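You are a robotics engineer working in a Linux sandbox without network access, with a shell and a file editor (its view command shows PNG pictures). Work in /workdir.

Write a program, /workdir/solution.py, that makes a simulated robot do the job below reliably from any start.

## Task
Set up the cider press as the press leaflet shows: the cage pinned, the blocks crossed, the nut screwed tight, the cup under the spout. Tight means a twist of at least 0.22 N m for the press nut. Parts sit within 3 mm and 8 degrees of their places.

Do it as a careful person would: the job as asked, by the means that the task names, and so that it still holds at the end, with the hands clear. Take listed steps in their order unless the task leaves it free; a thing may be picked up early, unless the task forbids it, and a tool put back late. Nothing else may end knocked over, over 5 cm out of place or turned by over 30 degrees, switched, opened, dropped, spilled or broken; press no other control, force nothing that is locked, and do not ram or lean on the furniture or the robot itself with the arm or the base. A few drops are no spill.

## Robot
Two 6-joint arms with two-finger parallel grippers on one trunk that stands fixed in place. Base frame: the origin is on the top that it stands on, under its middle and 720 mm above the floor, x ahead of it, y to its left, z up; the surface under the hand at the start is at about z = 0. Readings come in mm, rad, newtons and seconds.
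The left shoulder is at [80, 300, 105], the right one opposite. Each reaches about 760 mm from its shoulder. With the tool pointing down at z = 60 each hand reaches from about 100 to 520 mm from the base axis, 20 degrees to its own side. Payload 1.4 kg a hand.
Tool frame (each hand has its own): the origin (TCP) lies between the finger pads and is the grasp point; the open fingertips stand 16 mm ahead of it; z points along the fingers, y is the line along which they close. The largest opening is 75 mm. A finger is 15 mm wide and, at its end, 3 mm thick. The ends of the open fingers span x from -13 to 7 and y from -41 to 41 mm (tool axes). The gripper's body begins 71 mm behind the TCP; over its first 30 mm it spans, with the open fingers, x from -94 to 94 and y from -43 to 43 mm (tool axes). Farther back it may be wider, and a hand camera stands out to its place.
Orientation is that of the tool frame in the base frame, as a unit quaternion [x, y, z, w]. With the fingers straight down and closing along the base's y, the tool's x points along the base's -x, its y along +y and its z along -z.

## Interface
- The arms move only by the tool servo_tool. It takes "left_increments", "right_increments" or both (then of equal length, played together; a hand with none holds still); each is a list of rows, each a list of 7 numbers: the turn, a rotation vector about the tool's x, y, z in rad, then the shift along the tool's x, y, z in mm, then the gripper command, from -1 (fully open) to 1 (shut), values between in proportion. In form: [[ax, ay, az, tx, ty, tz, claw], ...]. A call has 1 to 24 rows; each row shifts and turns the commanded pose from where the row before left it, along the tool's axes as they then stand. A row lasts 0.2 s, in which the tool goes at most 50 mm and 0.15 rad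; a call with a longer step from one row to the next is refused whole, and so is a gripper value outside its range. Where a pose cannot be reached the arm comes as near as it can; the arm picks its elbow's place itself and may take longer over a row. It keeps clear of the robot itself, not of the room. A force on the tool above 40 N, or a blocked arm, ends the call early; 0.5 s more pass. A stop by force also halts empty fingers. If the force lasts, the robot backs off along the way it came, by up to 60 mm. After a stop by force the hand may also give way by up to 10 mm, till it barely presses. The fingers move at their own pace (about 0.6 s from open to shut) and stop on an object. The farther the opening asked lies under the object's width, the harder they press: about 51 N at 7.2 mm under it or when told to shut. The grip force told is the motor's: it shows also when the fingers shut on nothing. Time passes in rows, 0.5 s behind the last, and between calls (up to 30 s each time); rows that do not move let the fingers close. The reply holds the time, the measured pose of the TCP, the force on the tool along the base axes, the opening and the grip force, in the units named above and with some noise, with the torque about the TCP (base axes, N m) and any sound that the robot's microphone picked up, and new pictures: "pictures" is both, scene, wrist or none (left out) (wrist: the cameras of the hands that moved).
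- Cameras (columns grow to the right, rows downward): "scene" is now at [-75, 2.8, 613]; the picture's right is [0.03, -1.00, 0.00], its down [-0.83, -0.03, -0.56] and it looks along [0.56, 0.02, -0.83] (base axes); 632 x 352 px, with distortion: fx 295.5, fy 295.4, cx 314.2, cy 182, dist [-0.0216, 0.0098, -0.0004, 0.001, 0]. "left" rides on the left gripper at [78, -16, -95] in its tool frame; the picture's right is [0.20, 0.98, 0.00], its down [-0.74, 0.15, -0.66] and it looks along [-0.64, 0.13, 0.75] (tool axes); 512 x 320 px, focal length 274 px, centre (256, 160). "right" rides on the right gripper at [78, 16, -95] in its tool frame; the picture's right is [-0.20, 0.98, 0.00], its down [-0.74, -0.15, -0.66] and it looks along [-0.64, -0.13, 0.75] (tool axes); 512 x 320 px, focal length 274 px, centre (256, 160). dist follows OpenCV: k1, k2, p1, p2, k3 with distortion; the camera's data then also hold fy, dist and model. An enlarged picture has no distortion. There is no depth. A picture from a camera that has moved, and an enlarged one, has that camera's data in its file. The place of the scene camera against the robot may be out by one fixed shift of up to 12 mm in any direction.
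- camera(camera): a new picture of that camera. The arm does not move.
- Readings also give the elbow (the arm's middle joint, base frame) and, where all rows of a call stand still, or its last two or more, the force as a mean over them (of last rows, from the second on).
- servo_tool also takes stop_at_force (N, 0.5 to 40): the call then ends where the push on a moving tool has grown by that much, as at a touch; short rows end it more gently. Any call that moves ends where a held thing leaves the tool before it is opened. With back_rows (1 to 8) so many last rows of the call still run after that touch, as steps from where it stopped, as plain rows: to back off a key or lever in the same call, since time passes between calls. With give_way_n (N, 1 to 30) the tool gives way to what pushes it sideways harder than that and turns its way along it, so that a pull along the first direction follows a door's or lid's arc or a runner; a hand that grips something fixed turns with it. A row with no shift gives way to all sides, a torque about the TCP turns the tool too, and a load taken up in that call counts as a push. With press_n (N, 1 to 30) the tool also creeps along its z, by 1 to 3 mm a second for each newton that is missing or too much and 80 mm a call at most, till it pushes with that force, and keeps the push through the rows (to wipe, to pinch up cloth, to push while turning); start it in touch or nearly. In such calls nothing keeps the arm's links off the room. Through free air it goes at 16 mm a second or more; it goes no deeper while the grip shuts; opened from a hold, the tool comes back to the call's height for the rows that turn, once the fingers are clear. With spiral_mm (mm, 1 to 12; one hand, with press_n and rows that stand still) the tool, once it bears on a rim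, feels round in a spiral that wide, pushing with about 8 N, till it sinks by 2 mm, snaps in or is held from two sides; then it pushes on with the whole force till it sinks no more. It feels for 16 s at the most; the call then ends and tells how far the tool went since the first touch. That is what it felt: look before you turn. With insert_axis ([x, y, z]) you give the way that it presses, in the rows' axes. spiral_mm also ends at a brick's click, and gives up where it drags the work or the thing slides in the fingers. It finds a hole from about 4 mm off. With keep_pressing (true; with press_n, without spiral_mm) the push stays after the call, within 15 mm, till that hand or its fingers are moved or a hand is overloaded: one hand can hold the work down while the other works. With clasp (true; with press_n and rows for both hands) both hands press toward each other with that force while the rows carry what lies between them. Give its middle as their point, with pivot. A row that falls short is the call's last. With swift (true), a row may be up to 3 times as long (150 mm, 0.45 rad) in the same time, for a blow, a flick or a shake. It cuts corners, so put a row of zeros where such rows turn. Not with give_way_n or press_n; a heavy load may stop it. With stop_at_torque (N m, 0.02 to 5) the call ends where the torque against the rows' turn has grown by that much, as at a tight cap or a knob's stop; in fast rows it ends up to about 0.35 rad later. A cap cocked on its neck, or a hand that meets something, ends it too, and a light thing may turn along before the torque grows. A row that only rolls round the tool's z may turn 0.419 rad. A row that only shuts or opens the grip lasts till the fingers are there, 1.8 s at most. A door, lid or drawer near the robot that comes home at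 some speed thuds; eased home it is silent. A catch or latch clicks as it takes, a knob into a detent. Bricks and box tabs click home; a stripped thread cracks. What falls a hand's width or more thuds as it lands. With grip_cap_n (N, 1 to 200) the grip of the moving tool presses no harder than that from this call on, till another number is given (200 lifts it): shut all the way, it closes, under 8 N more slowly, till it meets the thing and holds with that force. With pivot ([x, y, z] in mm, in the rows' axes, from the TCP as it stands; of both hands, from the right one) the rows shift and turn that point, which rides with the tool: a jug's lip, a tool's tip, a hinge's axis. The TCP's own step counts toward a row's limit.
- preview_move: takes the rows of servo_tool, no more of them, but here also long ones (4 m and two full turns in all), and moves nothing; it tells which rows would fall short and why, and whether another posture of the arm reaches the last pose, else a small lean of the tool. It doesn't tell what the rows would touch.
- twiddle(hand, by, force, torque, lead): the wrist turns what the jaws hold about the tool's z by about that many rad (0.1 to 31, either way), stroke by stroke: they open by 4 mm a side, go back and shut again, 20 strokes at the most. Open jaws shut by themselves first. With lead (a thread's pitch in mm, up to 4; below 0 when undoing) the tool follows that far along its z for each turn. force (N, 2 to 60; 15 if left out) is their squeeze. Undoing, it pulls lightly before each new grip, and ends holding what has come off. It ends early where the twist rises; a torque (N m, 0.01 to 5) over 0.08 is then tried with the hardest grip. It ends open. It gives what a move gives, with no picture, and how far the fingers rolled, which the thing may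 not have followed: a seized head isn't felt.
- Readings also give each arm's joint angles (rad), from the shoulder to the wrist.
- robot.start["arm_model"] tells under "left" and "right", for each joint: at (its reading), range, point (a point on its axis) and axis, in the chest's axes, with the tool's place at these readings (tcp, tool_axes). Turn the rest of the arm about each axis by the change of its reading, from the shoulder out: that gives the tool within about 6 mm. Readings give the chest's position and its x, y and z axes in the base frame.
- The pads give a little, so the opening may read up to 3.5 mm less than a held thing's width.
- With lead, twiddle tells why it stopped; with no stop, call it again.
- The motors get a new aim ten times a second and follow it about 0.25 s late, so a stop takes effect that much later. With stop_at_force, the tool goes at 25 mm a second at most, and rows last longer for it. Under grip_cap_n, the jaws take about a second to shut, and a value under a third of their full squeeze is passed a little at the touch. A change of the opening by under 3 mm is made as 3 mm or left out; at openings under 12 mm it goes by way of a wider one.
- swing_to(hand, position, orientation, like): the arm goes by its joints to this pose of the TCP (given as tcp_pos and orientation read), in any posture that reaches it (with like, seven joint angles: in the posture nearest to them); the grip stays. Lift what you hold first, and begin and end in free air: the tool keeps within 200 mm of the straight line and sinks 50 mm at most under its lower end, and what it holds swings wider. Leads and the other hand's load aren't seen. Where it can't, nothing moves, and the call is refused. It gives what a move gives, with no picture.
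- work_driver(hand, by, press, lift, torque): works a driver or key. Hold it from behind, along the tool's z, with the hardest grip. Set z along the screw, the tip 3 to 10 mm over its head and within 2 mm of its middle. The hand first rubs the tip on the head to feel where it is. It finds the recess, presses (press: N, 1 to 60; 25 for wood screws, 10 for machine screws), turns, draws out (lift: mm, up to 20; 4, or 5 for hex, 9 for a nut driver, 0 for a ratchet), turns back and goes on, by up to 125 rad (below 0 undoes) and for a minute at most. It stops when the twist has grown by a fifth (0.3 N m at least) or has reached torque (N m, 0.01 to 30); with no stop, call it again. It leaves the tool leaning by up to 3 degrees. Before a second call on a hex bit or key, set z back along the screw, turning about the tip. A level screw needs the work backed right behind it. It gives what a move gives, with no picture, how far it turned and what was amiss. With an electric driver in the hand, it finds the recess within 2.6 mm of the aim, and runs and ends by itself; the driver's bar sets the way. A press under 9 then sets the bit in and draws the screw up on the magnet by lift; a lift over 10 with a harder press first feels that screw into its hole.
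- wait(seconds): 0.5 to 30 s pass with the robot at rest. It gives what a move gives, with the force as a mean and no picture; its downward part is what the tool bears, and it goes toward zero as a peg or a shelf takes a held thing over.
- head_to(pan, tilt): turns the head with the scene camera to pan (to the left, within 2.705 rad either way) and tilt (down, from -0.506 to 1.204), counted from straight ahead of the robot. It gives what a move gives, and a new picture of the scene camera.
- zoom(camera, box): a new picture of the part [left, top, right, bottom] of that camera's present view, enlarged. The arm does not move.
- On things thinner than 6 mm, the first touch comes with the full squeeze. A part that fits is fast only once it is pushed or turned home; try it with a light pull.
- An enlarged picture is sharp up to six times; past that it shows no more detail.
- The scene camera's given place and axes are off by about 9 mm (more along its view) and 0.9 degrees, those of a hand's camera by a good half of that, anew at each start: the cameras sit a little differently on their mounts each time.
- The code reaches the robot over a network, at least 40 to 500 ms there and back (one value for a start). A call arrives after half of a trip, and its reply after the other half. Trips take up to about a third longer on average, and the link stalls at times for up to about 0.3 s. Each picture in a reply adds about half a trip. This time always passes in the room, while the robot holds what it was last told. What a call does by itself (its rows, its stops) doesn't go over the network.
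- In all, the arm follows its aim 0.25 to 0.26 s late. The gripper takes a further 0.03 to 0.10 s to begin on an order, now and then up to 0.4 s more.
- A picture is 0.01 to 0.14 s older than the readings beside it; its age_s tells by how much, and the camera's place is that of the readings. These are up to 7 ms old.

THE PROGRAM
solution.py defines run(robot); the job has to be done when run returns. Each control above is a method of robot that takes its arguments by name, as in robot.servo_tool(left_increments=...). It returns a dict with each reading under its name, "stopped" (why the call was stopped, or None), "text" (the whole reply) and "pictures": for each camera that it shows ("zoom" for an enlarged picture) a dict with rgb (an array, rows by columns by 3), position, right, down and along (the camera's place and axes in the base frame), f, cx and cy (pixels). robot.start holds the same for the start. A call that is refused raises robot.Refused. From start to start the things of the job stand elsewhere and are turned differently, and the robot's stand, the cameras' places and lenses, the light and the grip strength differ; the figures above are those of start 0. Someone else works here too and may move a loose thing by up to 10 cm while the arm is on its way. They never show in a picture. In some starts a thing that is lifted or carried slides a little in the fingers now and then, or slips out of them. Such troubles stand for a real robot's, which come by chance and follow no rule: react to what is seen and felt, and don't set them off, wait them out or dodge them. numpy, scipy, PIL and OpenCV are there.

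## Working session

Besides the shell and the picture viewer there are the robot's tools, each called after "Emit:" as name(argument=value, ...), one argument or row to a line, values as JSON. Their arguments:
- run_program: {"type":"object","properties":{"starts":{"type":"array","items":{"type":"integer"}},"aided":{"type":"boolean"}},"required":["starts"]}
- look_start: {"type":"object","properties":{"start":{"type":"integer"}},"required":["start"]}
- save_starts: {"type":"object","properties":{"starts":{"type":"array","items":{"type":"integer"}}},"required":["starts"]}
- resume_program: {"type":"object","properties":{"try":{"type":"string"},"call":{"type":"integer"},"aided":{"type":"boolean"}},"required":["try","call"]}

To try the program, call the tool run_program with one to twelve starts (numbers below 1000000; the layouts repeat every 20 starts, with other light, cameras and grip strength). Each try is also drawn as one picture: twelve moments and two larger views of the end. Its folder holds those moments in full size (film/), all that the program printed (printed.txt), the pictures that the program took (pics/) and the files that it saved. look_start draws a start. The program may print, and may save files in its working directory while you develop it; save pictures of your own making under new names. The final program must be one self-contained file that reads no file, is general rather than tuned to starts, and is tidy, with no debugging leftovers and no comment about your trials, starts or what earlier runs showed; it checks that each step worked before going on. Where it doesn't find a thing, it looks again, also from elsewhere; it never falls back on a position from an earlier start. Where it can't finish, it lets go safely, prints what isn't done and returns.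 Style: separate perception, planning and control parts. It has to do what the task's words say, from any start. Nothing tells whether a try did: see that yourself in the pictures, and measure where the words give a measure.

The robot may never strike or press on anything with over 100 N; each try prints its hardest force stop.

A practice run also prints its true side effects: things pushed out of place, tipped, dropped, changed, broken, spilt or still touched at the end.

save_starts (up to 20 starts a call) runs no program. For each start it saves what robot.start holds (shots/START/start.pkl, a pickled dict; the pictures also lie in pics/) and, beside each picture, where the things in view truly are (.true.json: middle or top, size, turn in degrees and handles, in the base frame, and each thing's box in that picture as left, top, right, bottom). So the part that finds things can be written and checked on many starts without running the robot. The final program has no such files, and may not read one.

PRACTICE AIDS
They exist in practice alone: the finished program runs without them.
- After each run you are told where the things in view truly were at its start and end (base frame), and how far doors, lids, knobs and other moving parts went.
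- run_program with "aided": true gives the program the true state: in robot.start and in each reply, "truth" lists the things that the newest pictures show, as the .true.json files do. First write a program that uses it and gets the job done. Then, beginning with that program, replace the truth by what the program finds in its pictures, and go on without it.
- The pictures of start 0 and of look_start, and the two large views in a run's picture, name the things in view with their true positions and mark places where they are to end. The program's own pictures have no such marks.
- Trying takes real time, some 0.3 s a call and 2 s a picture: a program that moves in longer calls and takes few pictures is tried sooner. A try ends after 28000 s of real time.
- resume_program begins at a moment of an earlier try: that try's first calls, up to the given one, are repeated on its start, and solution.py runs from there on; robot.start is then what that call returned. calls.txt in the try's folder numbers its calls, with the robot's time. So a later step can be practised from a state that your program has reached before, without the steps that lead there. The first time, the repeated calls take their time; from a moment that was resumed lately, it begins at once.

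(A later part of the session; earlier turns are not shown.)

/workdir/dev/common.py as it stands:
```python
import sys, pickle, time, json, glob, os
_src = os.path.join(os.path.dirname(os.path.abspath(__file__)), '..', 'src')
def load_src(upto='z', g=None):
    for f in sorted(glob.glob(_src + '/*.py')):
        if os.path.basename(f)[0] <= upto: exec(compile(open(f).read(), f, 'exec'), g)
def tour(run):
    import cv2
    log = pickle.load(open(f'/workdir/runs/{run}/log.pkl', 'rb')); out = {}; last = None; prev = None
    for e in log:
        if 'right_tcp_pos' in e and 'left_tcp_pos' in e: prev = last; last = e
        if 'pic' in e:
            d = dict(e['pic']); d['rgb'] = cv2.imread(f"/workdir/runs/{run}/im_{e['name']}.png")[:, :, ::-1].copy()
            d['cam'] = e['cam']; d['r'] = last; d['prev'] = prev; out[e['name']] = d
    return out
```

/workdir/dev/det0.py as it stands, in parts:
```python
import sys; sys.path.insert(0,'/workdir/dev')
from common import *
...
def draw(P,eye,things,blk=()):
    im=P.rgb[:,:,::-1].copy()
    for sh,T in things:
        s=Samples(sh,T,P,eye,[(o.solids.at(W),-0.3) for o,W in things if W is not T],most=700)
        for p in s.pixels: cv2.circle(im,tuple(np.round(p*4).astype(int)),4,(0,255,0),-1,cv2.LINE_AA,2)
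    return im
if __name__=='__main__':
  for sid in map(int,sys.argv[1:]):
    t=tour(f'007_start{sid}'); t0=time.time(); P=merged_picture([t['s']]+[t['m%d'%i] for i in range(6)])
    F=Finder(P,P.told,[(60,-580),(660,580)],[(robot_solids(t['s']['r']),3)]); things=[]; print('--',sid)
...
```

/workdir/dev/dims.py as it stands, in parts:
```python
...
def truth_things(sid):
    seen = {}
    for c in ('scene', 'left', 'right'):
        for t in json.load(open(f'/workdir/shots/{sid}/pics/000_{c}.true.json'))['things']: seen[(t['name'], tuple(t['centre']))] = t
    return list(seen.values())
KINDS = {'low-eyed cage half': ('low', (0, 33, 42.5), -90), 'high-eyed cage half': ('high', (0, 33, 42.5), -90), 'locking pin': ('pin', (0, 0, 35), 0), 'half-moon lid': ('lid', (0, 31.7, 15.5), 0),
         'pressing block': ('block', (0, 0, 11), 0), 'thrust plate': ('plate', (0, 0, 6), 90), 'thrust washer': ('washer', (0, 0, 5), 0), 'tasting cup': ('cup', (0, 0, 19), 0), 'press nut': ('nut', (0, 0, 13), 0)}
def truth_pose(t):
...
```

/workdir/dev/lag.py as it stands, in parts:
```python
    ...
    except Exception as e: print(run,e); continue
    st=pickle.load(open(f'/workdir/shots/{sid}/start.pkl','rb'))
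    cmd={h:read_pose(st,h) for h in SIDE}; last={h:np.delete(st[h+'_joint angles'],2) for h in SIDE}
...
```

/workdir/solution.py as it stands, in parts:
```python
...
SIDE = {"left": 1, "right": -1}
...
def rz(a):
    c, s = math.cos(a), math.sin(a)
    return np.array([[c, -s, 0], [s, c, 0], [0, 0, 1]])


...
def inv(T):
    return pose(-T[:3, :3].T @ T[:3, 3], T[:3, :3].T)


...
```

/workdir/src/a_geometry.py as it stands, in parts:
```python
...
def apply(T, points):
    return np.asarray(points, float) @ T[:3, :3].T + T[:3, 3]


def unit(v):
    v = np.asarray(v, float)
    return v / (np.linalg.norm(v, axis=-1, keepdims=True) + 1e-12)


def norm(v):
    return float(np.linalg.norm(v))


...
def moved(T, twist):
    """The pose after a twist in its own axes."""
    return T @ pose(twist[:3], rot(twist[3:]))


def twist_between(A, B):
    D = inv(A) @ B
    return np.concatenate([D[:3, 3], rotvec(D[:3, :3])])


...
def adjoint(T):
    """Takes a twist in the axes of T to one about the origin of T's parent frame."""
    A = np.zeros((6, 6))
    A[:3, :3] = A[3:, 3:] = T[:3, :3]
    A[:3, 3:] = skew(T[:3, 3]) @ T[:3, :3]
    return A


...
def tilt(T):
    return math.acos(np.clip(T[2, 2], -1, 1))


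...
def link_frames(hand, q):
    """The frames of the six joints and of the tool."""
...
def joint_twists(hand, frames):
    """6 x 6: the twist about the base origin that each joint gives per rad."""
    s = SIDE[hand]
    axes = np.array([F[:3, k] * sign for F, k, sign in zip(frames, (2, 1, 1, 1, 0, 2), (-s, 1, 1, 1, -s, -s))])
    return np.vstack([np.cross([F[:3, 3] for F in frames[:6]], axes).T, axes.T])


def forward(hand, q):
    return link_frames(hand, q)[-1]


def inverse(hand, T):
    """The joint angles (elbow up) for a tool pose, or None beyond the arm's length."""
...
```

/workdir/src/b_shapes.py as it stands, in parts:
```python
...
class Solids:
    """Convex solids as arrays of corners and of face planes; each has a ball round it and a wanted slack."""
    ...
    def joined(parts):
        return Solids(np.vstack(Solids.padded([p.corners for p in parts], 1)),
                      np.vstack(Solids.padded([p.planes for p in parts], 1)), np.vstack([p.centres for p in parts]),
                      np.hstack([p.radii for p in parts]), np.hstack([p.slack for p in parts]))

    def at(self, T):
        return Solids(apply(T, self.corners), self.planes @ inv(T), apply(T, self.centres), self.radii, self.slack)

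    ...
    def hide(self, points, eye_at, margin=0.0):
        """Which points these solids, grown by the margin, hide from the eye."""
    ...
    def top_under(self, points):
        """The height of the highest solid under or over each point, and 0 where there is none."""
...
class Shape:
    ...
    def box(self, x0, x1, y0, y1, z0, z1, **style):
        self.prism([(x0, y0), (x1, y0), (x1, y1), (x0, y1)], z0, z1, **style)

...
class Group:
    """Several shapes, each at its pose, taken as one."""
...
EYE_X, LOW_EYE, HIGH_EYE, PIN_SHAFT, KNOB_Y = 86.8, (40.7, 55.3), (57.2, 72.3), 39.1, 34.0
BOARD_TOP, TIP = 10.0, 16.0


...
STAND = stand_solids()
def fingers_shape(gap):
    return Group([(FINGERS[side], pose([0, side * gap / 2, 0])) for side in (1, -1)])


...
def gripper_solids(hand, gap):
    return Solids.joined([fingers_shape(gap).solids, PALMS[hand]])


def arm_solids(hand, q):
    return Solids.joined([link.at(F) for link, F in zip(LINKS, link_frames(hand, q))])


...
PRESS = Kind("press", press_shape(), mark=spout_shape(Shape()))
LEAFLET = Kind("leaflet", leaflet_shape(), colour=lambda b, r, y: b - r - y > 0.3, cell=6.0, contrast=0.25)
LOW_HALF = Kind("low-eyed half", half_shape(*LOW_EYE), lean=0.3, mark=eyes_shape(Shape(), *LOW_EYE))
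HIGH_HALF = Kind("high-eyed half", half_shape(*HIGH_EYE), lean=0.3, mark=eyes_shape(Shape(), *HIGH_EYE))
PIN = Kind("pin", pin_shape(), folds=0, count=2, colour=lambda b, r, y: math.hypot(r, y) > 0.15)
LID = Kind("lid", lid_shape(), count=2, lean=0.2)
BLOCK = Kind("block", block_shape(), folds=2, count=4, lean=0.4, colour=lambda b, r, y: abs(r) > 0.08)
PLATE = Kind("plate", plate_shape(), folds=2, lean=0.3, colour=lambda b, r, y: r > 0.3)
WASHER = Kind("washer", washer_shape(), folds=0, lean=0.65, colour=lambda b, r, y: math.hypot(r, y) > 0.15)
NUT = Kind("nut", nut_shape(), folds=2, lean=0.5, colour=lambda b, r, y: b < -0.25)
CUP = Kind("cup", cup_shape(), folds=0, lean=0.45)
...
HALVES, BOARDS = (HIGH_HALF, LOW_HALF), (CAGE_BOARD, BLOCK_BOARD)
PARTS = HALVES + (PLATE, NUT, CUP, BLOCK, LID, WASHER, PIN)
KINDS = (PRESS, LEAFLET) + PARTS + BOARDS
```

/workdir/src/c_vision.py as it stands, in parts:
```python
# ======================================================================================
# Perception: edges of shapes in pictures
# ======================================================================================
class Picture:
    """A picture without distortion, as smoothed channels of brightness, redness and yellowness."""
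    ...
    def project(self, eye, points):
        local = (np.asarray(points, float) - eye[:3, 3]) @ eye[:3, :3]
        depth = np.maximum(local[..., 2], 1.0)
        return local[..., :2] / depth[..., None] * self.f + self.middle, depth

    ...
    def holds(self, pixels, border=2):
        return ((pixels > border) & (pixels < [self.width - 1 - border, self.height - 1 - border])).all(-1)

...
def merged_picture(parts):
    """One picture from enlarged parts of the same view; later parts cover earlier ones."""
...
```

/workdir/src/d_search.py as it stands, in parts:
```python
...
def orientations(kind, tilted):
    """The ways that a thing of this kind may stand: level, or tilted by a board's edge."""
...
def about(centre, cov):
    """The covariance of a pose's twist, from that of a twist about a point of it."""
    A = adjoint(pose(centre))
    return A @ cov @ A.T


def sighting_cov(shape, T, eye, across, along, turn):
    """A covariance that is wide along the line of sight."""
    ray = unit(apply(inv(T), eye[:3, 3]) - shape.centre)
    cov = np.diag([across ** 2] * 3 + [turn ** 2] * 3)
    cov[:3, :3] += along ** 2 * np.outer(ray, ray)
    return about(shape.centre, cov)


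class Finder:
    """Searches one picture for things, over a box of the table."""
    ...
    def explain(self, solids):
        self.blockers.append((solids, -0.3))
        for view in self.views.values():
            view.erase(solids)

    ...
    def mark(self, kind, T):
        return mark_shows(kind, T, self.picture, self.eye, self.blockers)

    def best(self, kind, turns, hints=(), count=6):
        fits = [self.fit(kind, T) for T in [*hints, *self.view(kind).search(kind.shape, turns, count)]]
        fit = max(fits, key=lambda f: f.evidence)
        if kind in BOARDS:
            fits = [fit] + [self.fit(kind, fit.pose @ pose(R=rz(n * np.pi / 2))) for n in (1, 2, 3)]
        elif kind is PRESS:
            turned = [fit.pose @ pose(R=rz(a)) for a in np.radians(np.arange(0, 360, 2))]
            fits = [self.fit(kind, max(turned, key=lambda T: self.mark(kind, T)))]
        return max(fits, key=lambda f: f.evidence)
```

```bash
cd /workdir
cat > src/e_world.py <<'E'


# ======================================================================================
# Perception: one estimate of the cameras, the arms' errors and the things
# ======================================================================================

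def variances(shift, turn):
    return np.diag(np.concatenate([np.broadcast_to(shift, 3), np.broadcast_to(turn, 3)]) ** 2.0)


class Filter:
    """A Kalman filter over named poses and vectors. A pose's error is a twist in its own axes.
    A linear function of the errors is a list of terms (name, matrix)."""

    def __init__(self):
        self.value, self.slot, self.cov = {}, {}, np.zeros((0, 0))

    def add(self, key, value, cov):
        if key not in self.slot:
            self.slot[key] = slice(len(self.cov), len(self.cov) + len(cov))
            self.cov = np.pad(self.cov, (0, len(cov)))
        self.value[key] = value
        self.fade(key, 0.0, cov)

    def fade(self, key, keep, cov):
        """Keeps a share of an error and adds an independent one."""
        slot = self.slot[key]
        self.cov[slot] *= keep
        self.cov[:, slot] *= keep
        self.cov[slot, slot] += cov

    def matrix(self, terms):
        H = np.zeros((len(terms[0][1]), len(self.cov)))
        for key, block in terms:
            H[:, self.slot[key]] += block
        return H

    def spread(self, terms):
        H = self.matrix(terms)
        return H @ self.cov @ H.T

    def redefine(self, key, value, terms):
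        A = np.eye(len(self.cov))
        A[self.slot[key]] = self.matrix(terms)
        self.value[key], self.cov = value, A @ self.cov @ A.T

    def update(self, terms, information, drive):
        """Takes in a measurement of the terms; `drive` is its information times its value."""
        H = self.matrix(terms)
        shared = self.cov @ H.T
        gain = shared @ np.linalg.inv(np.eye(len(H)) + information @ H @ shared)
        step, cov = gain @ drive, self.cov - gain @ information @ shared.T
        self.cov = (cov + cov.T) / 2
        for key, value in self.value.items():
            change = step[self.slot[key]]
            self.value[key] = moved(value, change) if value.ndim == 2 else value + change


class Thing:
    def __init__(self, kind):
        self.kind, self.shape, self.hand, self.lost = kind, kind.shape, None, False


def read_pose(readings, hand):
    return pose(readings[hand + "_tcp_pos"], Rotation.from_quat(readings[hand + "_orientation"]).as_matrix())


def error_basis(q):
    """How offsets, gain errors and sag turn into errors of the joint angles."""
    sag = np.zeros((6, 3))
    sag[1, 0], sag[2, 1], sag[3, 2] = math.sin(q[1]), math.sin(q[1] + q[2]), math.sin(q[1] + q[2] + q[3])
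    return np.hstack([np.eye(6), np.diag(q - [0, 0.4, 1.4, 1, np.pi / 2, 0]), sag])


class World:
    """Where everything truly is, as far as the readings and the pictures tell."""

    PLAY = variances(0.7, 0.0035)

    def __init__(self, start):
        self.filter, self.things, self.told_mount = Filter(), [], {}
        self.read, self.q, self.gap = {}, {}, {}
        self.filter.add("scene", np.eye(4), variances(11.0, 0.012))
        for hand in SIDE:
            self.told_mount[hand] = inv(read_pose(start, hand)) @ Picture(start["pictures"][hand], hand).told
            self.filter.add((hand, "mount"), self.told_mount[hand], variances([3.5, 3.5, 5], 0.007))
            self.filter.add((hand, "joints"), np.zeros(15), np.diag([0.025] * 6 + [0.012] * 9) ** 2)
            self.filter.add((hand, "play"), np.zeros(6), self.PLAY)
        self.take(start)

    def take(self, readings):
        for hand in SIDE:
            self.gap[hand] = readings[hand + "_finger_gap"]
            self.arm_at(hand, read_pose(readings, hand), np.delete(readings[hand + "_joint angles"], 2))

    def arm_at(self, hand, T, q):
        way = twist_between(self.read.get(hand, T), T)
        way = norm(way[:3]) + 150 * norm(way[3:])
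        keep = math.exp(-way / 150) * (0.97 if way > 1 else 1)
        self.filter.value[hand, "play"] *= keep
        self.filter.fade((hand, "play"), keep, (1 - keep ** 2) * self.PLAY)
        exact = inverse(hand, T)
        self.read[hand], self.q[hand] = T, q if exact is None or abs(exact - q).max() > 0.1 else exact

    # ---- the arms

    def joint_error(self, hand, q):
        return error_basis(q) @ self.filter.value[hand, "joints"]

    def joints(self, hand):
        return self.q[hand] + self.joint_error(hand, self.q[hand])

    def tool(self, hand):
        return moved(forward(hand, self.joints(hand)), self.filter.value[hand, "play"])

    def joints_to_read(self, hand, q):
        return q - self.joint_error(hand, q - self.joint_error(hand, q))

    def pose_to_read(self, hand, T):
        """What the arm reads when its tool is truly at a pose; None if that is out of reach."""
        q = inverse(hand, moved(T, -self.filter.value[hand, "play"]))
        return None if q is None else forward(hand, self.joints_to_read(hand, q))

    def tool_terms(self, hand):
        frames = link_frames(hand, self.joints(hand))
        return [((hand, "joints"), joint_twists(hand, frames) @ error_basis(self.q[hand])),
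                ((hand, "play"), adjoint(frames[-1]))]

    def doubt(self, hand):
        """The standard error of the tool's place."""
        A = adjoint(inv(self.tool(hand)))[:3]
        return math.sqrt(np.linalg.eigvalsh(self.filter.spread([(key, A @ J) for key, J in self.tool_terms(hand)]))[2])

    def robot_solids(self, hands=SIDE):
        return Solids.joined([solids for hand in hands for solids in (
            arm_solids(hand, self.joints(hand)), gripper_solids(hand, round(self.gap[hand])).at(self.tool(hand)))])

    # ---- the cameras

    def eye(self, picture):
        if picture.camera == "scene":
            return picture.told @ self.filter.value["scene"]
        return self.tool(picture.camera) @ self.filter.value[picture.camera, "mount"]

    def eye_terms(self, picture):
        own = adjoint(self.eye(picture))
        if picture.camera == "scene":
            return [("scene", own)]
        return self.tool_terms(picture.camera) + [((picture.camera, "mount"), own)]

    # ---- the things

    def of_kind(self, *kinds):
        return [thing for thing in self.things if thing.kind in kinds]

    def pose(self, thing):
        T = self.filter.value[thing]
        return self.tool(thing.hand) @ T if thing.hand else T

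    def centre(self, thing):
        return apply(self.pose(thing), thing.shape.centre)

    def solids(self, thing):
        return thing.shape.solids.at(self.pose(thing))

    def seen_terms(self, thing, picture):
        """The twist of a thing against a picture's eye, in the thing's axes."""
        A = adjoint(inv(self.pose(thing)))
        carried = self.tool_terms(thing.hand) if thing.hand else []
        return ([(thing, np.eye(6))] + [(key, A @ J) for key, J in carried]
                + [(key, -A @ J) for key, J in self.eye_terms(picture)])

    def slack(self, thing, shift, turn, centre=None):
        """A covariance for a thing's pose; a round thing's spin is left as it is."""
        cov = variances(shift, [turn, turn, turn if thing.kind.folds else 1e-4])
        return about(thing.shape.centre if centre is None else centre, cov)

    def loosen(self, thing, shift, turn, centre=None):
        self.filter.fade(thing, 1.0, self.slack(thing, shift, turn, centre))

    def add(self, kind, T):
        thing = Thing(kind)
        self.filter.add(thing, T, self.slack(thing, 30, 0.15))
        self.things.append(thing)
        return thing

    def attach(self, thing, hand, in_hand):
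        """From now on the thing rides with the tool; the fingers have centred it."""
        thing.hand, A = hand, adjoint(inv(in_hand) @ pose(PAD))
        self.filter.add(thing, in_hand, A @ variances([1.3, 0.5, 1.3], [0.02, 0.03, 0.03]) @ A.T)

    def detach(self, thing):
        T = self.pose(thing)
        terms = [(thing, np.eye(6))] + [(key, adjoint(inv(T)) @ J) for key, J in self.tool_terms(thing.hand)]
        thing.hand = None
        self.filter.redefine(thing, T, terms)
        self.loosen(thing, 0.7, 0.02)

    def measure(self, terms, fit, picture, floor=0.25):
        """Takes in a fit. The floor stands for the errors of the shape itself."""
        shape, eye = fit.shape, self.eye(picture)
        depth = norm(apply(fit.pose, shape.centre) - eye[:3, 3])
        error = sighting_cov(shape, fit.pose, eye, floor, floor * depth / shape.radius, 1.5 * floor / shape.radius)
        soften = np.linalg.inv(np.eye(6) + fit.information @ error)
        self.filter.update(terms, soften @ fit.information, soften @ fit.drive)

    def ground(self, points):
        boards = [self.solids(board) for board in self.of_kind(*BOARDS)]
        return Solids.joined(boards).top_under(points) if boards else np.zeros(len(points))

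    def rest(self, thing):
        """Takes in that a thing rests on the table or on a board."""
        T = self.pose(thing)
        points = apply(T, thing.shape.skin)
        points = points[points[:, 2] < points[:, 2].min() + (30 if tilt(T) > 0.12 else 14)]
        loose = thing.kind in PARTS
        heights = [self.ground(points + [x, y, 0]) * loose for x, y in ((0, 0), (7, 0), (-7, 0), (0, 7), (0, -7))]
        A = adjoint(pose(R=T[:3, :3]))
        if thing.kind is PIN and heights[0].max() > 40 and tilt(T) < 0.3:
            height, errors = BOARD_TOP, [0.7, 0.025, 0.025]
        elif np.ptp(heights) < 2 and tilt(T) < 0.14:
            height, errors = np.mean(heights), [0.4, 0.004, 0.004]
        else:
            gaps = points[:, 2] - heights[0]
            lowest = (adjoint(inv(pose(points[gaps.argmin()]))) @ adjoint(T))[2:3]
            if abs(gaps.min()) < 25:
                self.filter.update([(thing, lowest)], np.array([[0.1]]), np.array([-0.1 * gaps.min()]))
            return
        if abs(height - T[2, 3]) < 40:
            information = np.diag(np.array(errors) ** -2.0)
            self.filter.update([(thing, A[2:5])], information, information @ [height - T[2, 3], T[1, 2], -T[0, 2]])
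E
cat > src/f_watch.py <<'E'


# ======================================================================================
# Perception: taking pictures, following known things and finding missing ones
# ======================================================================================

TABLE = ((60, -580), (660, 580))
GOOD_MATCH, SURE_FIND, LIKELY_FIND = 0.42, 0.62, 0.5


class Watcher:
    def __init__(self, robot, world):
        self.robot, self.world = robot, world
        self.scene = robot.start["pictures"]["scene"]
        self.unseen = np.array([[x, y, 15.0] for x in range(80, 640, 40) for y in range(-540, 541, 40)])

    # ---- pictures

    def aim_head(self):
        self.scene = self.robot.head_to(pan=0.0, tilt=1.0)["pictures"]["scene"]

    def zoom(self, middle, half_width):
        height, width = self.scene["rgb"].shape[:2]
        half = np.array([1, height / width]) * min(half_width, width / 2)
        middle = np.clip(middle, half, [width, height] - half)
        return self.robot.zoom(camera="scene", box=[float(v) for v in (*(middle - half), *(middle + half))])["pictures"]["zoom"]

    def scene_picture(self, point, radius):
        """An enlarged view of a ball round a point."""
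        view = Picture(self.scene, "scene")
        middle, depth = view.project(self.world.eye(view), point)
        return Picture(self.zoom(middle, max(1.8 * radius * view.f / depth, view.width / 12)), "scene")

    def table_picture(self):
        height, width = self.scene["rgb"].shape[:2]
        middle, f = np.array([width, height]) / 2, self.scene["f"]
        spots = [(u * wide, v) for v, wide in ((-0.3, 0.85), (0.13, 1)) for u in (-0.68, 0.68, 0)]
        return merged_picture([self.zoom(middle, width / 2)] + [self.zoom(middle + f * np.array(s), 0.44 * f) for s in spots])

    def hand_picture(self, hand):
        picture = Picture(self.robot.camera(camera=hand)["pictures"][hand], hand)
        self.world.arm_at(hand, picture.told @ inv(self.world.told_mount[hand]), self.world.q[hand])
        return picture

    def robot_blockers(self, picture):
        world, own = self.world, picture.camera
        if own == "scene":
            return [(world.robot_solids(), 2 + max(world.doubt(hand) for hand in SIDE) / 2)]
        return [(fingers_shape(world.gap[own]).solids.at(world.tool(own)), 1.5),
                (world.robot_solids([hand for hand in SIDE if hand != own]), 6)]

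    # ---- following known things

    def calibrate(self, picture):
        """The fingers in a hand's own picture tell how the camera sits on the hand."""
        world, hand = self.world, picture.camera
        eye, tool = world.eye(picture), world.tool(hand)
        terms = [((hand, "mount"), -adjoint(inv(tool) @ eye))]
        fit = Fit(fingers_shape(world.gap[hand]), tool, picture, eye, world.filter.spread(terms) + variances(0.3, 0.002))
        if fit.match > GOOD_MATCH:
            world.measure(terms, fit, picture, 0.3)

    def observe(self, picture, focus=(), most=5):
        """Corrects the estimate by a picture. Returns the things that it clearly shows; marks those that it lacks."""
        world, robot = self.world, self.robot_blockers(picture)
        solids = {thing: world.solids(thing) for thing in world.things if not thing.lost}

        def blockers(thing):
            return robot + [(Solids.joined([s for other, s in solids.items() if other is not thing] + [STAND]), -0.3)]

        eye, size = world.eye(picture), {}
        for thing in solids:
            pixels, depth = picture.project(eye, apply(world.pose(thing), thing.shape.skin[::5]))
            inside = pixels[picture.holds(pixels) & (depth > 20)]
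            if len(inside) > 2 and thing.kind is not LEAFLET:
                size[thing] = np.ptp(inside, axis=0).sum() / (4 if thing.kind in BOARDS else 1)
        others = sorted((thing for thing in size if thing not in focus and size[thing] > 25), key=lambda t: -size[t])
        self.register(picture, [thing for thing in size if not thing.hand], robot)
        shown = []
        for thing in others[:max(most - len(focus), 1)] + [thing for thing in focus if thing in size]:
            if self.follow(thing, picture, blockers(thing), thing in focus):
                shown.append(thing)
                solids[thing] = world.solids(thing)
        return shown

    def register(self, picture, things, blockers):
        """Where the eye's place is still in doubt, all things in view are first matched as one."""
        world, eye = self.world, self.world.eye(picture)
        if not things:
            return
        anchor = min(things, key=lambda thing: norm(world.centre(thing) - apply(eye, [0, 0, 200])))
        T, terms = world.pose(anchor), world.seen_terms(anchor, picture)
        cov = world.filter.spread(terms)
        if np.trace(about(-anchor.shape.centre, cov)[:3, :3]) > 7 ** 2:
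            group = Group([(thing.shape, inv(T) @ world.pose(thing)) for thing in things])
            fit = Fit(group, T, picture, eye, cov, blockers)
            if fit.match > 0.25:
                world.measure(terms, fit, picture, 1.5)

    def follow(self, thing, picture, blockers, closely):
        world = self.world
        if thing.kind in PARTS:
            world.loosen(thing, 0.15, 0.15 / thing.shape.radius)
        T, eye, terms = world.pose(thing), world.eye(picture), world.seen_terms(thing, picture)
        cov = world.filter.spread(terms) + world.slack(thing, 0.5, 0.006)
        fit = Fit(thing.shape, T, picture, eye, cov, blockers)
        samples = fit.samples
        if len(samples) < 16:
            return False
        share = len(samples) / samples.in_view * samples.framed
        if thing.kind in PARTS and share > 0.2 and fit.match < (0.62 if closely else GOOD_MATCH):
            pivot = apply(inv(world.filter.value[thing]), PAD) if thing.hand else None
            wider = (3, 0.12, pivot) if thing.hand else (5, 5 / thing.shape.radius, None)
            again = Fit(thing.shape, T, picture, eye, cov + world.slack(thing, *wider), blockers)
            if again.match > max(fit.match + 0.1, 0.5):
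                world.loosen(thing, *wider)
                fit = again
            elif fit.match < 0.25 and share > 0.35:
                thing.lost = True
        if fit.match < GOOD_MATCH - 0.08 * (thing.kind not in PARTS):
            return False
        world.measure(terms, fit, picture)
        return True

    def look(self, hand, focus=()):
        return self.observe(self.hand_picture(hand), focus)

    def zoom_on(self, point, radius, focus=()):
        return self.observe(self.scene_picture(point, radius), focus)

    # ---- finding missing things

    def missing(self):
        return [kind for kind in KINDS if len(self.world.of_kind(kind)) < kind.count]

    def survey(self):
        """Checks all known things in a picture of the whole table and searches it for the others."""
        world, picture = self.world, self.table_picture()
        for thing in world.things:
            if thing.lost:
                thing.lost = False
                world.loosen(thing, 2, 2 / thing.shape.radius)
        self.observe(picture, most=len(world.things))
        world.things = [thing for thing in world.things if not thing.lost]
        self.unseen = Watcher(self.robot, world).unseen
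        self.search(picture, TABLE)

    def search(self, picture, box):
        world, eye, robot = self.world, self.world.eye(picture), self.robot_blockers(picture)
        finder = Finder(picture, eye, box, robot + [(world.solids(thing), -0.3) for thing in world.things
                                                    if thing.kind not in BOARDS])
        found = []
        for kinds, least, tilted in ((KINDS[:-2], SURE_FIND, False), (PARTS, SURE_FIND, True), (KINDS, LIKELY_FIND, True)):
            for kind in kinds:
                while kind in self.missing() and (thing := self.find(finder, kind, least, tilted)):
                    found.append(thing)
        for thing in sorted(found, key=lambda t: t.kind in PARTS):
            world.rest(thing)
        covered = ~picture.holds(picture.project(eye, self.unseen)[0], 25)
        for solids, margin in finder.blockers:
            covered |= solids.hide(self.unseen, eye[:3, 3], margin + 10) & (solids.top_under(self.unseen) < 15) \
                | solids.hide(self.unseen, eye[:3, 3], margin + 10) & (margin > 0)
        self.unseen = self.unseen[covered | (self.unseen[:, :2] < box[0]).any(1) | (self.unseen[:, :2] > box[1]).any(1)]

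    def find(self, finder, kind, least, tilted):
        world, picture = self.world, finder.picture
        known = [world.centre(thing) for thing in world.of_kind(kind)]
        fit = finder.best(kind, known, tilted)
        if fit.evidence < least:
            return None
        if kind in HALVES and all(half in self.missing() for half in HALVES):
            kind = max(HALVES, key=lambda half: finder.mark(half, fit.pose))
        thing = world.add(kind, world.eye(picture) @ inv(finder.eye) @ fit.pose)
        fit.drive = fit.drive - fit.information @ fit.twist
        world.measure(world.seen_terms(thing, picture), fit, picture, 2.0 if kind is LEAFLET else 0.25)
        if kind not in BOARDS:
            finder.explain(kind.shape.solids.at(fit.pose))
        return thing
E
python - <<'E'
d=open('/workdir/src/d_search.py').read()
a=d.index('    def best(self, kind')
d=d[:a]+'''    def best(self, kind, known, tilted):
        """The best fit of a kind, apart from those at the known places."""
        fit = self.best_of(kind, known, orientations(kind, False))
        if tilted and kind.lean and fit.evidence < 0.68:
            fit = max(fit, self.best_of(kind, known, orientations(kind, True)), key=lambda f: f.evidence)
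        fits = [fit]
        if kind in BOARDS:
            fits += [self.fit(kind, fit.pose @ pose(R=rz(n * np.pi / 2))) for n in (1, 2, 3)]
        elif kind is PRESS:
            turned = [fit.pose @ pose(R=rz(a)) for a in np.radians(np.arange(0, 360, 2))]
            fits = [self.fit(kind, max(turned, key=lambda T: self.mark(kind, T)))]
        return max(fits, key=lambda f: f.evidence)

    def best_of(self, kind, known, turns):
        fits = [self.fit(kind, T) for T in self.view(kind).search(kind.shape, turns, 6)]
        for fit, place in itertools.product(fits, known):
            centre = apply(fit.pose, kind.shape.centre)
            if norm(np.cross(unit(centre - self.eye[:3, 3]), place - centre)) < 14:
                fit.evidence = 0.0
        return max(fits, key=lambda f: f.evidence)
'''
open('/workdir/src/d_search.py','w').write(d)
s=open('/workdir/src/b_shapes.py').read()
s=s.replace("BOARD_TOP, TIP = 10.0, 16.0","BOARD_TOP, TIP = 10.0, 16.0\nPAD = np.array([1.0, 0.0, 12.0])  # the middle of the pads' grip, in tool axes")
open('/workdir/src/b_shapes.py','w').write(s)
E
cat > dev/surv.py <<'E'
import sys; sys.path.insert(0,'/workdir/dev')
from common import *
load_src('f', globals())
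from dims import truth_things, KINDS as TK
np.set_printoptions(precision=1, suppress=True, linewidth=170)
NAME={'low-eyed cage half':LOW_HALF,'high-eyed cage half':HIGH_HALF,'locking pin':PIN,'half-moon lid':LID,'pressing block':BLOCK,'thrust plate':PLATE,'thrust washer':WASHER,'tasting cup':CUP,'press nut':NUT}
CENTRE={k:np.array(TK[n][1],float) for n,k in NAME.items()}
class R: pass
def errors(W,truth):
    out=[]
    for t in truth:
        if t['name'] in NAME and W.of_kind(NAME[t['name']]):
            k=NAME[t['name']]; th=min(W.of_kind(k),key=lambda x:norm(apply(W.pose(x),CENTRE[k])-t['centre']))
            out.append((k.name,apply(W.pose(th),CENTRE[k])-t['centre'],np.degrees(tilt(W.pose(th)))-t['tilt']))
    return out
if __name__=='__main__':
  for sid in map(int,sys.argv[1:]):
    t=tour(f'007_start{sid}'); r=R(); r.start=pickle.load(open(f'/workdir/shots/{sid}/start.pkl','rb'))
    W=World(r.start); V=Watcher(r,W); W.take(t['s']['r'])
    V.table_picture=lambda: merged_picture([t['s']]+[t['m%d'%i] for i in range(6)])
    t0=time.time(); V.survey(); print('--',sid,'%.1fs'%(time.time()-t0),'missing',[k.name for k in V.missing()],'unseen',len(V.unseen))
    def rep():
        E=errors(W,truth_things(sid)); D=np.array([e[1] for e in E]); A=np.array([[*W.centre(min(W.things,key=lambda x:0))[:0],1] for e in E]); m=np.median(D,0)
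        print('   bias',m,'press',W.pose(W.of_kind(PRESS)[0])[:3,3],' '.join('%s%s/%.0f'%(n[:4],d-m,a) for n,d,a in E if norm(d-m)>4 or abs(a)>2.5))
    rep(); pickle.dump([(th.kind.name,W.pose(th)) for th in W.things],open(f'/workdir/tmp/lay{sid}.pkl','wb'))
    for i in range(4):
        for h in SIDE:
            e=t[h[0]+str(i)]; W.take(e['r']); P=Picture(e,h); W.arm_at(h,P.told@inv(W.told_mount[h]),W.q[h]); t0=time.time()
            V.calibrate(P); sh=V.observe(P); print('   ',h[0],i,'%.2fs'%(time.time()-t0),[x.kind.name[:4] for x in sh],'lost',[x.kind.name for x in W.things if x.lost],'doubt %.1f'%W.doubt(h)) if i in(0,3) or any(x.lost for x in W.things) else 0
            for x in W.things: x.lost=False
    rep()
E
(python dev/surv.py 0 1 4 > tmp/o1.txt &  python dev/surv.py 7 9 13 > tmp/o2.txt; wait); cat tmp/o1.txt tmp/o2.txt
```

```text
-- 0 16.0s missing [] unseen 133
   bias [ 7.4 -1.9  0.2] press [ 249.3 -106.4    0.4] 
    l 0 0.14s ['high', 'low-', 'cage', 'cup'] lost [] doubt 4.6
    r 0 0.11s ['lid', 'bloc', 'bloc', 'plat', 'bloc'] lost [] doubt 4.1
    l 3 0.06s ['high', 'cage', 'cup', 'nut', 'bloc'] lost [] doubt 2.7
    r 3 0.07s ['pres', 'plat', 'bloc', 'cup', 'bloc'] lost [] doubt 2.6
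   bias [ 0.9 -4.1  0.4] press [ 242.  -108.6    0.5] lid[-4.8 -0.3  0.3]/1 lid[-3.8 -1.7  1.1]/1 plat[-2.4 -1.8  1.2]/3
-- 1 11.3s missing ['lid'] unseen 127
   bias [-7.3 13.8 -0. ] press [ 284.7 -143.4    0.2] lid[98.2  3.5 -0.4]/0 bloc[-0.1  0.3  5.1]/-4 plat[0.1 0.9 2.4]/3
    l 0 0.14s ['high', 'low-', 'cup', 'cage', 'pin'] lost [] doubt 4.6
    r 0 0.12s ['pres', 'bloc', 'bloc', 'lid', 'bloc'] lost [] doubt 4.1
    l 3 0.07s ['high', 'low-', 'cup', 'cage', 'nut'] lost [] doubt 2.5
    r 3 0.07s ['pres', 'bloc', 'plat', 'lid', 'nut'] lost [] doubt 2.5
   bias [1.6 3.3 0. ] press [ 292.7 -153.1    0.7] low-[-3.8  1.2  0.9]/0 lid[97.9  3.6 -0.4]/0 bloc[-0.9  0.9  5.5]/-4 plat[ 1.7 -0.2  0.3]/3
-- 4 12.2s missing [] unseen 148
   bias [20.8 -0.2  0.1] press [ 313.4 -155.3    1.4] low-[-6.8  3.5 -1.6]/1 high[-4.5  5.   0.7]/2 pin[-5.4  3.3 -0.1]/1 lid[-0.7 -2.4  9.3]/2 pin[-3.2  3.9 -0.1]/2 lid[ 6.6 -7.5  3.9]/3 bloc[ 0.7 -5.2  1.5]/2 bloc[ 2.  -3.1  2.6]/2 bloc[ 5.5 -5.7 -0.4]/3 bloc[-46.5  -4.7  -0.4]/3 plat[-5.3  3.2 15.8]/2 wash[ 2.3  4.9 -0. ]/0 cup[5.7 2.4 0. ]/0 nut[ 14.  -12.3  -0.3]/3
    l 0 0.11s ['low-', 'high', 'cage', 'pin', 'wash'] lost [] doubt 4.6
    r 0 0.12s ['pres', 'lid', 'bloc', 'lid', 'bloc'] lost [] doubt 4.1
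    l 3 0.08s ['high', 'low-', 'cage', 'cup', 'wash'] lost [] doubt 2.6
    r 3 0.07s ['pres', 'lid', 'bloc', 'plat', 'nut'] lost [] doubt 2.6
   bias [ 8.2 -1.9  2.3] press [ 298.5 -157.9    1.3] low-[-12.8   4.1  -4.4]/1 high[-8.7  5.7 -2.5]/1 pin[-10.    2.6  -2.5]/1 lid[ 1.6 -3.8  3.7]/1 pin[-8.4  3.3 -1.7]/1 lid[ 2.5 -1.9  4.8]/2 bloc[ 0.2 -5.4 -1.4]/2 bloc[ 0.1 -1.2  1.7]/3 bloc[ 0.7 -0.2  2. ]/3 wash[-3.7  5.6 -2.1]/0 cup[-1.5  4.  -1. ]/0 nut[ 5.7 -3.2  2.3]/2
-- 7 16.5s missing ['block'] unseen 141
   bias [-13.5  13.   -0.1] press [ 277.9 -142.1    0.4] low-[ 2.2  4.3 -0.9]/0 bloc[ 81.4 122.    7.9]/12
    l 0 0.17s ['high', 'low-', 'cage', 'pin'] lost [] doubt 4.7
    r 0 0.23s ['pres', 'lid', 'lid', 'bloc', 'bloc'] lost [] doubt 4.0
    l 3 0.16s ['high', 'low-', 'cage', 'plat', 'cup'] lost [] doubt 2.5
    r 3 0.09s ['pres', 'lid', 'bloc', 'bloc', 'nut'] lost [] doubt 2.5
   bias [-9.2 -4.7 -0.3] press [ 280.7 -159.3    0.4] low-[ 6.4  4.2 -0.1]/-0 high[ 4.4  3.5 -0.2]/0 lid[-4.7 -0.6 -0.3]/0 pin[3.6 2.  0.1]/1 lid[-4.7 -1.5  0.1]/0 bloc[ 79.  123.3   8. ]/12 nut[-5.8 -1.4  1.8]/0
-- 9 7.3s missing ['block board'] unseen 153
   bias [ 7.5 -2.7 -1.3] press [ 295.9 -156.7    0. ] lid[-5.2  1.4  0.7]/-0 lid[ 2.4 -5.9 -9.2]/0 bloc[-4.9  1.3 -0.7]/-3 bloc[ 0.2 -2.8 -8.6]/0 bloc[ 1.6 -3.9 -8.7]/0 bloc[ 2.7 -4.1 -8.7]/0 plat[ 10.2  -8.3 -15.5]/0 nut[ 3.6 -6.8 -8.8]/0
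    l 0 0.10s ['high', 'low-', 'cage', 'pin'] lost [] doubt 4.6
    r 0 0.15s ['pres', 'bloc', 'lid', 'lid', 'bloc'] lost [] doubt 3.9
    l 3 0.07s ['low-', 'high', 'cage', 'wash', 'pin'] lost [] doubt 2.5
    r 3 0.07s ['pres', 'lid', 'bloc', 'bloc', 'plat'] lost [] doubt 2.5
   bias [ 3.1  4.9 -3.3] press [ 292.6 -151.    -1.9] low-[-10.2   3.3   4.6]/-1 high[-7.3  3.1  2.6]/0 pin[-6.4  0.8  3.2]/1 pin[-7.3  0.7  3.1]/1 lid[ 4.7 -2.1 -6.3]/0 bloc[-1.4 -0.6  0.4]/-3 bloc[ 2.1 -1.7 -6.7]/0 bloc[ 2.2 -0.8 -5.7]/0 bloc[ 3.  -0.1 -5.9]/0 plat[  9.7  -2.8 -13.3]/0 wash[-7.6  3.9  4. ]/1 cup[-6.2  3.3  3.5]/0 nut[ 5.5  0.1 -7. ]/0
-- 13 12.6s missing ['low-eyed half'] unseen 141
   bias [ 3.1 17.4 -0.1] press [ 295.1 -137.4    0.1] pin[ 14.7  10.4 -27.7]/3 bloc[51.3  0.   0.1]/0 nut[ 0.8 -0.5 -0.3]/3
    l 0 0.12s ['high', 'cage', 'bloc', 'wash'] lost [] doubt 4.6
    r 0 0.11s ['pres', 'lid', 'bloc', 'lid', 'bloc'] lost [] doubt 4.1
    l 3 0.09s ['high', 'bloc', 'cage', 'cup', 'plat'] lost [] doubt 2.0
    r 3 0.07s ['pres', 'bloc', 'lid', 'plat', 'nut'] lost [] doubt 2.5
   bias [ 3.4  5.1 -0.3] press [ 292.  -151.3    0.5] high[-10.5   0.5  -0.1]/0 pin[  5.2   8.  -28.1]/3 pin[-8.4  0.1 -0.2]/1 bloc[52.  -1.7  0.2]/0 plat[-3.4  3.4  0.5]/0 wash[-8.   1.2 -1.8]/-0 cup[-10.8   3.9   0.1]/1 nut[ 6.2  0.  -2.3]/3
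```

```bash
cd /workdir; python - <<'E'
s=open('src/f_watch.py').read()
s=s.replace("for kinds, least, tilted in ((KINDS[:-2], SURE_FIND, False), (PARTS, SURE_FIND, True), (KINDS, LIKELY_FIND, True)):","for kinds, least, tilted in ((KINDS[:-2], SURE_FIND, False), (KINDS, LIKELY_FIND, True)):")
s=s.replace("""        for thing in sorted(found, key=lambda t: t.kind in PARTS):
            world.rest(thing)
""","""        for thing in sorted(found, key=lambda t: t.kind in PARTS):
            world.rest(thing)
""")
s=s.replace("GOOD_MATCH, SURE_FIND, LIKELY_FIND = 0.42, 0.62, 0.5","GOOD_MATCH, SURE_FIND, LIKELY_FIND = 0.42, 0.64, 0.48")
open('src/f_watch.py','w').write(s)
s=open('src/e_world.py').read()
a=s.index('    def rest(self, thing):')
s=s[:a]+'''    def touch_down(self, thing, ground, error):
        """Takes in that a thing touches a ground, which is given as a function of points."""
        T = self.pose(thing)
        points = apply(T, thing.shape.skin)
        gaps = points[:, 2] - ground(points)
        lowest = (adjoint(inv(pose(points[gaps.argmin()]))) @ adjoint(T))[2:3]
        self.filter.update([(thing, lowest)], np.array([[error ** -2]]), np.array([-gaps.min() * error ** -2]))

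    def rest(self, thing):
        """Takes in that a thing rests on the table, on a board or in a pin holder."""
        self.touch_down(thing, lambda points: 6.0, 6.0)
        T = self.pose(thing)
        points = apply(T, thing.shape.skin[thing.shape.skin[:, 2] < 5])
        heights = np.array([self.ground(points + [x, y, 0]) for x, y in ((0, 0), (8, 0), (-8, 0), (0, 8), (0, -8))])
        if thing.kind not in PARTS:
            height, errors = 0.0, [0.4, 0.003, 0.003]
        elif thing.kind is PIN and tilt(T) < 0.3:
            height, errors = BOARD_TOP, [0.7, 0.02, 0.02]
        elif np.ptp(heights) < 2 and tilt(T) < 0.14 and len(self.of_kind(*BOARDS)) == 2:
            height, errors = heights.mean(), [0.5, 0.004, 0.004]
        else:
            return self.touch_down(thing, lambda points: self.ground(points).clip(max=17), 3.5)
        information = np.diag(np.array(errors) ** -2.0)
        self.filter.update([(thing, adjoint(pose(R=T[:3, :3]))[2:5])], information,
                           information @ [height - T[2, 3], T[1, 2], -T[0, 2]])
'''
open('src/e_world.py','w').write(s)
t=open('dev/surv.py').read()
t=t.replace("    rep(); pickle","    from det0 import draw; P=V.table_picture(); cv2.imwrite('/workdir/tmp/a%d.png'%sid,draw(P,W.eye(P),[(x.shape,W.pose(x)) for x in W.things])[int(P.height*0.12):int(P.height*0.72),int(P.width*0.12):int(P.width*0.88)])\n    rep(); pickle")
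t=t.replace("    for i in range(4):","    for i in range(0):").replace("            for x in W.things: x.lost=False\n    rep()","")
open('dev/surv.py','w').write(t)
E
(python dev/surv.py 0 1 4 6 8 10 > tmp/o1.txt &  python dev/surv.py 7 9 13 11 12 14 > tmp/o2.txt; wait); cat tmp/o1.txt tmp/o2.txt
```

```text
-- 0 9.7s missing [] unseen 133
   bias [ 7.6 -1.7  0. ] press [ 249.4 -105.5    0.4] plat[ 0.4 -0.8  0. ]/3
-- 1 10.3s missing [] unseen 132
   bias [-6.9 13.5 -0. ] press [ 284.6 -143.     0.2] low-[-4.5  0.9  1.1]/0 bloc[-0.4  0.6  4.5]/-4 plat[1.2 0.5 0.5]/3
-- 4 10.9s missing [] unseen 148
   bias [21.5 -1.3  0.1] press [ 311.3 -153.1    1.4] low-[-8.8  6.2 -0.4]/1 high[-6.3  7.8  1. ]/1 pin[-7.2  6.3 -0.2]/1 lid[-2.6  0.1  7.2]/2 pin[-5.   6.8 -0.2]/1 lid[ 4.4 -4.6  2.3]/3 bloc[ 3.7 -3.2 -2.4]/0 bloc[ 4.7 -2.3 -1. ]/4 plat[ 6.2 -2.2  0.4]/3 wash[ 0.3  7.9 -0. ]/0 cup[3.2 5.3 0. ]/0 nut[10.9 -8.6 -1.2]/3
-- 6 8.7s missing [] unseen 138
   bias [-5.4 -7.9 -0.2] press [ 286.1 -113.3    0.1] low-[ 3.5  1.6 -2.2]/0 nut[ 1.7 -4.2 -2.8]/3
-- 8 8.7s missing [] unseen 145
   bias [ 7.9  2.5 -0.1] press [ 300.2 -152.9    0.1] low-[ 3.9 -2.7 -0.4]/0 high[ 5.3  1.1 -0.5]/0 lid[-4.7  0.9  0.1]/0 pin[ 5. -0. -0.]/1 lid[-3.9 -2.1 -0.3]/0 bloc[1.4 0.2 0. ]/-90 wash[5.8 0.  2.2]/2 nut[-1.7 -4.  -0.7]/3
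-- 10 5.4s missing [] unseen 143
   bias [ 5.1  0.3 -0.1] press [ 297.3 -155.6    0.2] low-[-6.2  0.9  0.3]/-0 high[-4.4  1.4 -0.4]/0 lid[ 5.2 -0.9 -0.5]/0 bloc[-0.4 -0.3  1.9]/5 cup[-3.7  3.8 -1.9]/1 nut[ 7.5 -1.6 -2.8]/2
-- 7 9.4s missing ['block'] unseen 141
   bias [-13.5  13.4  -0.2] press [ 277.9 -141.6    0.4] low-[ 2.2  4.1 -0.2]/-0 high[ 1.8  3.7 -0.5]/0 bloc[ 80.9 122.7   9. ]/12 nut[-1.3 -0.7  0.5]/4
-- 9 7.7s missing [] unseen 153
   bias [ 7.5 -4.1 -1.7] press [ 296.9 -157.5   -0.1] lid[-3.7  1.9  2.2]/0 lid[ 6.  -7.1 -8.7]/0 bloc[-4.   2.5  1.2]/-2 bloc[ 2.3 -2.9 -8.1]/0 bloc[ 4.1 -4.2 -8.2]/0 bloc[ 5.6 -4.6 -8.2]/0 plat[ 13.9  -9.5 -14.8]/0 nut[ 8.3 -9.  -8.3]/0
-- 13 7.4s missing ['low-eyed half'] unseen 141
   bias [ 4.5 19.  -0.1] press [ 296.9 -135.7    0.1] bloc[51.5  0.2  0.1]/0 nut[ 1.6 -1.  -1. ]/3
-- 11 12.4s missing [] unseen 135
   bias [ -3.6 -12.8  -0. ] press [ 287.7 -118.     0.1] low-[4.1 1.8 0.9]/-0 lid[-4.9  1.   1.6]/1 bloc[1.1 1.9 3.8]/-70 nut[-1.5 -2.7 -1. ]/4
-- 12 9.9s missing [] unseen 140
   bias [-14.8 -13.2   0. ] press [ 277.1 -167.7    0.3] low-[4.7 2.5 0.2]/-0
-- 14 10.1s missing [] unseen 130
   bias [  4.4 -11.8  -0.1] press [ 297.4 -166.4    0.2] low-[14.1  0.4  1.7]/-0 high[10.7  1.  -0.9]/0 pin[7.4 2.5 0. ]/1 lid[-5.3  0.1 -1.1]/1 pin[ 8.4  1.7 -0.1]/0 lid[-5.  -2.3 -0.2]/0 bloc[-3.7  2.2  1. ]/2 bloc[-3.8 -1.5  0.6]/0 plat[ 1.8 -5.3  0.2]/0 wash[10.5  3.6  0.3]/2 cup[ 6.6 -4.7 -0. ]/0 nut[-4.2 -3.5 -0.7]/4
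```

```bash
cd /workdir; grep -E 'block.*\] -?[0-9.]+ (7|8|9)[0-9] ' tmp/layouts.txt; python - <<'E'
import cv2,numpy as np
ims=[cv2.imread('tmp/a%d.png'%i) for i in (4,9,8,11)]
ims=[cv2.resize(i[:,i.shape[1]//2:],(900,700),interpolation=cv2.INTER_AREA)[150:] for i in ims]
cv2.imwrite('tmp/m.png',np.vstack([np.hstack(ims[:2]),np.hstack(ims[2:])]))
E
```

```text
   pressing block [168.0, -397.0, 11.0] [88.0, 22.0, 22.0] -93.0 90 [0.0, 22.0] 
   pressing block [191.0, -282.0, 11.0] [88.0, 22.0, 22.0] 91.0 90 [0.0, 22.0] 
   pressing block [170.0, -382.0, 11.0] [88.0, 22.0, 22.0] 86.0 90 [0.0, 22.0] 
   pressing block [187.0, -388.0, 11.0] [88.0, 22.0, 22.0] 83.0 90 [0.0, 22.0] 
```

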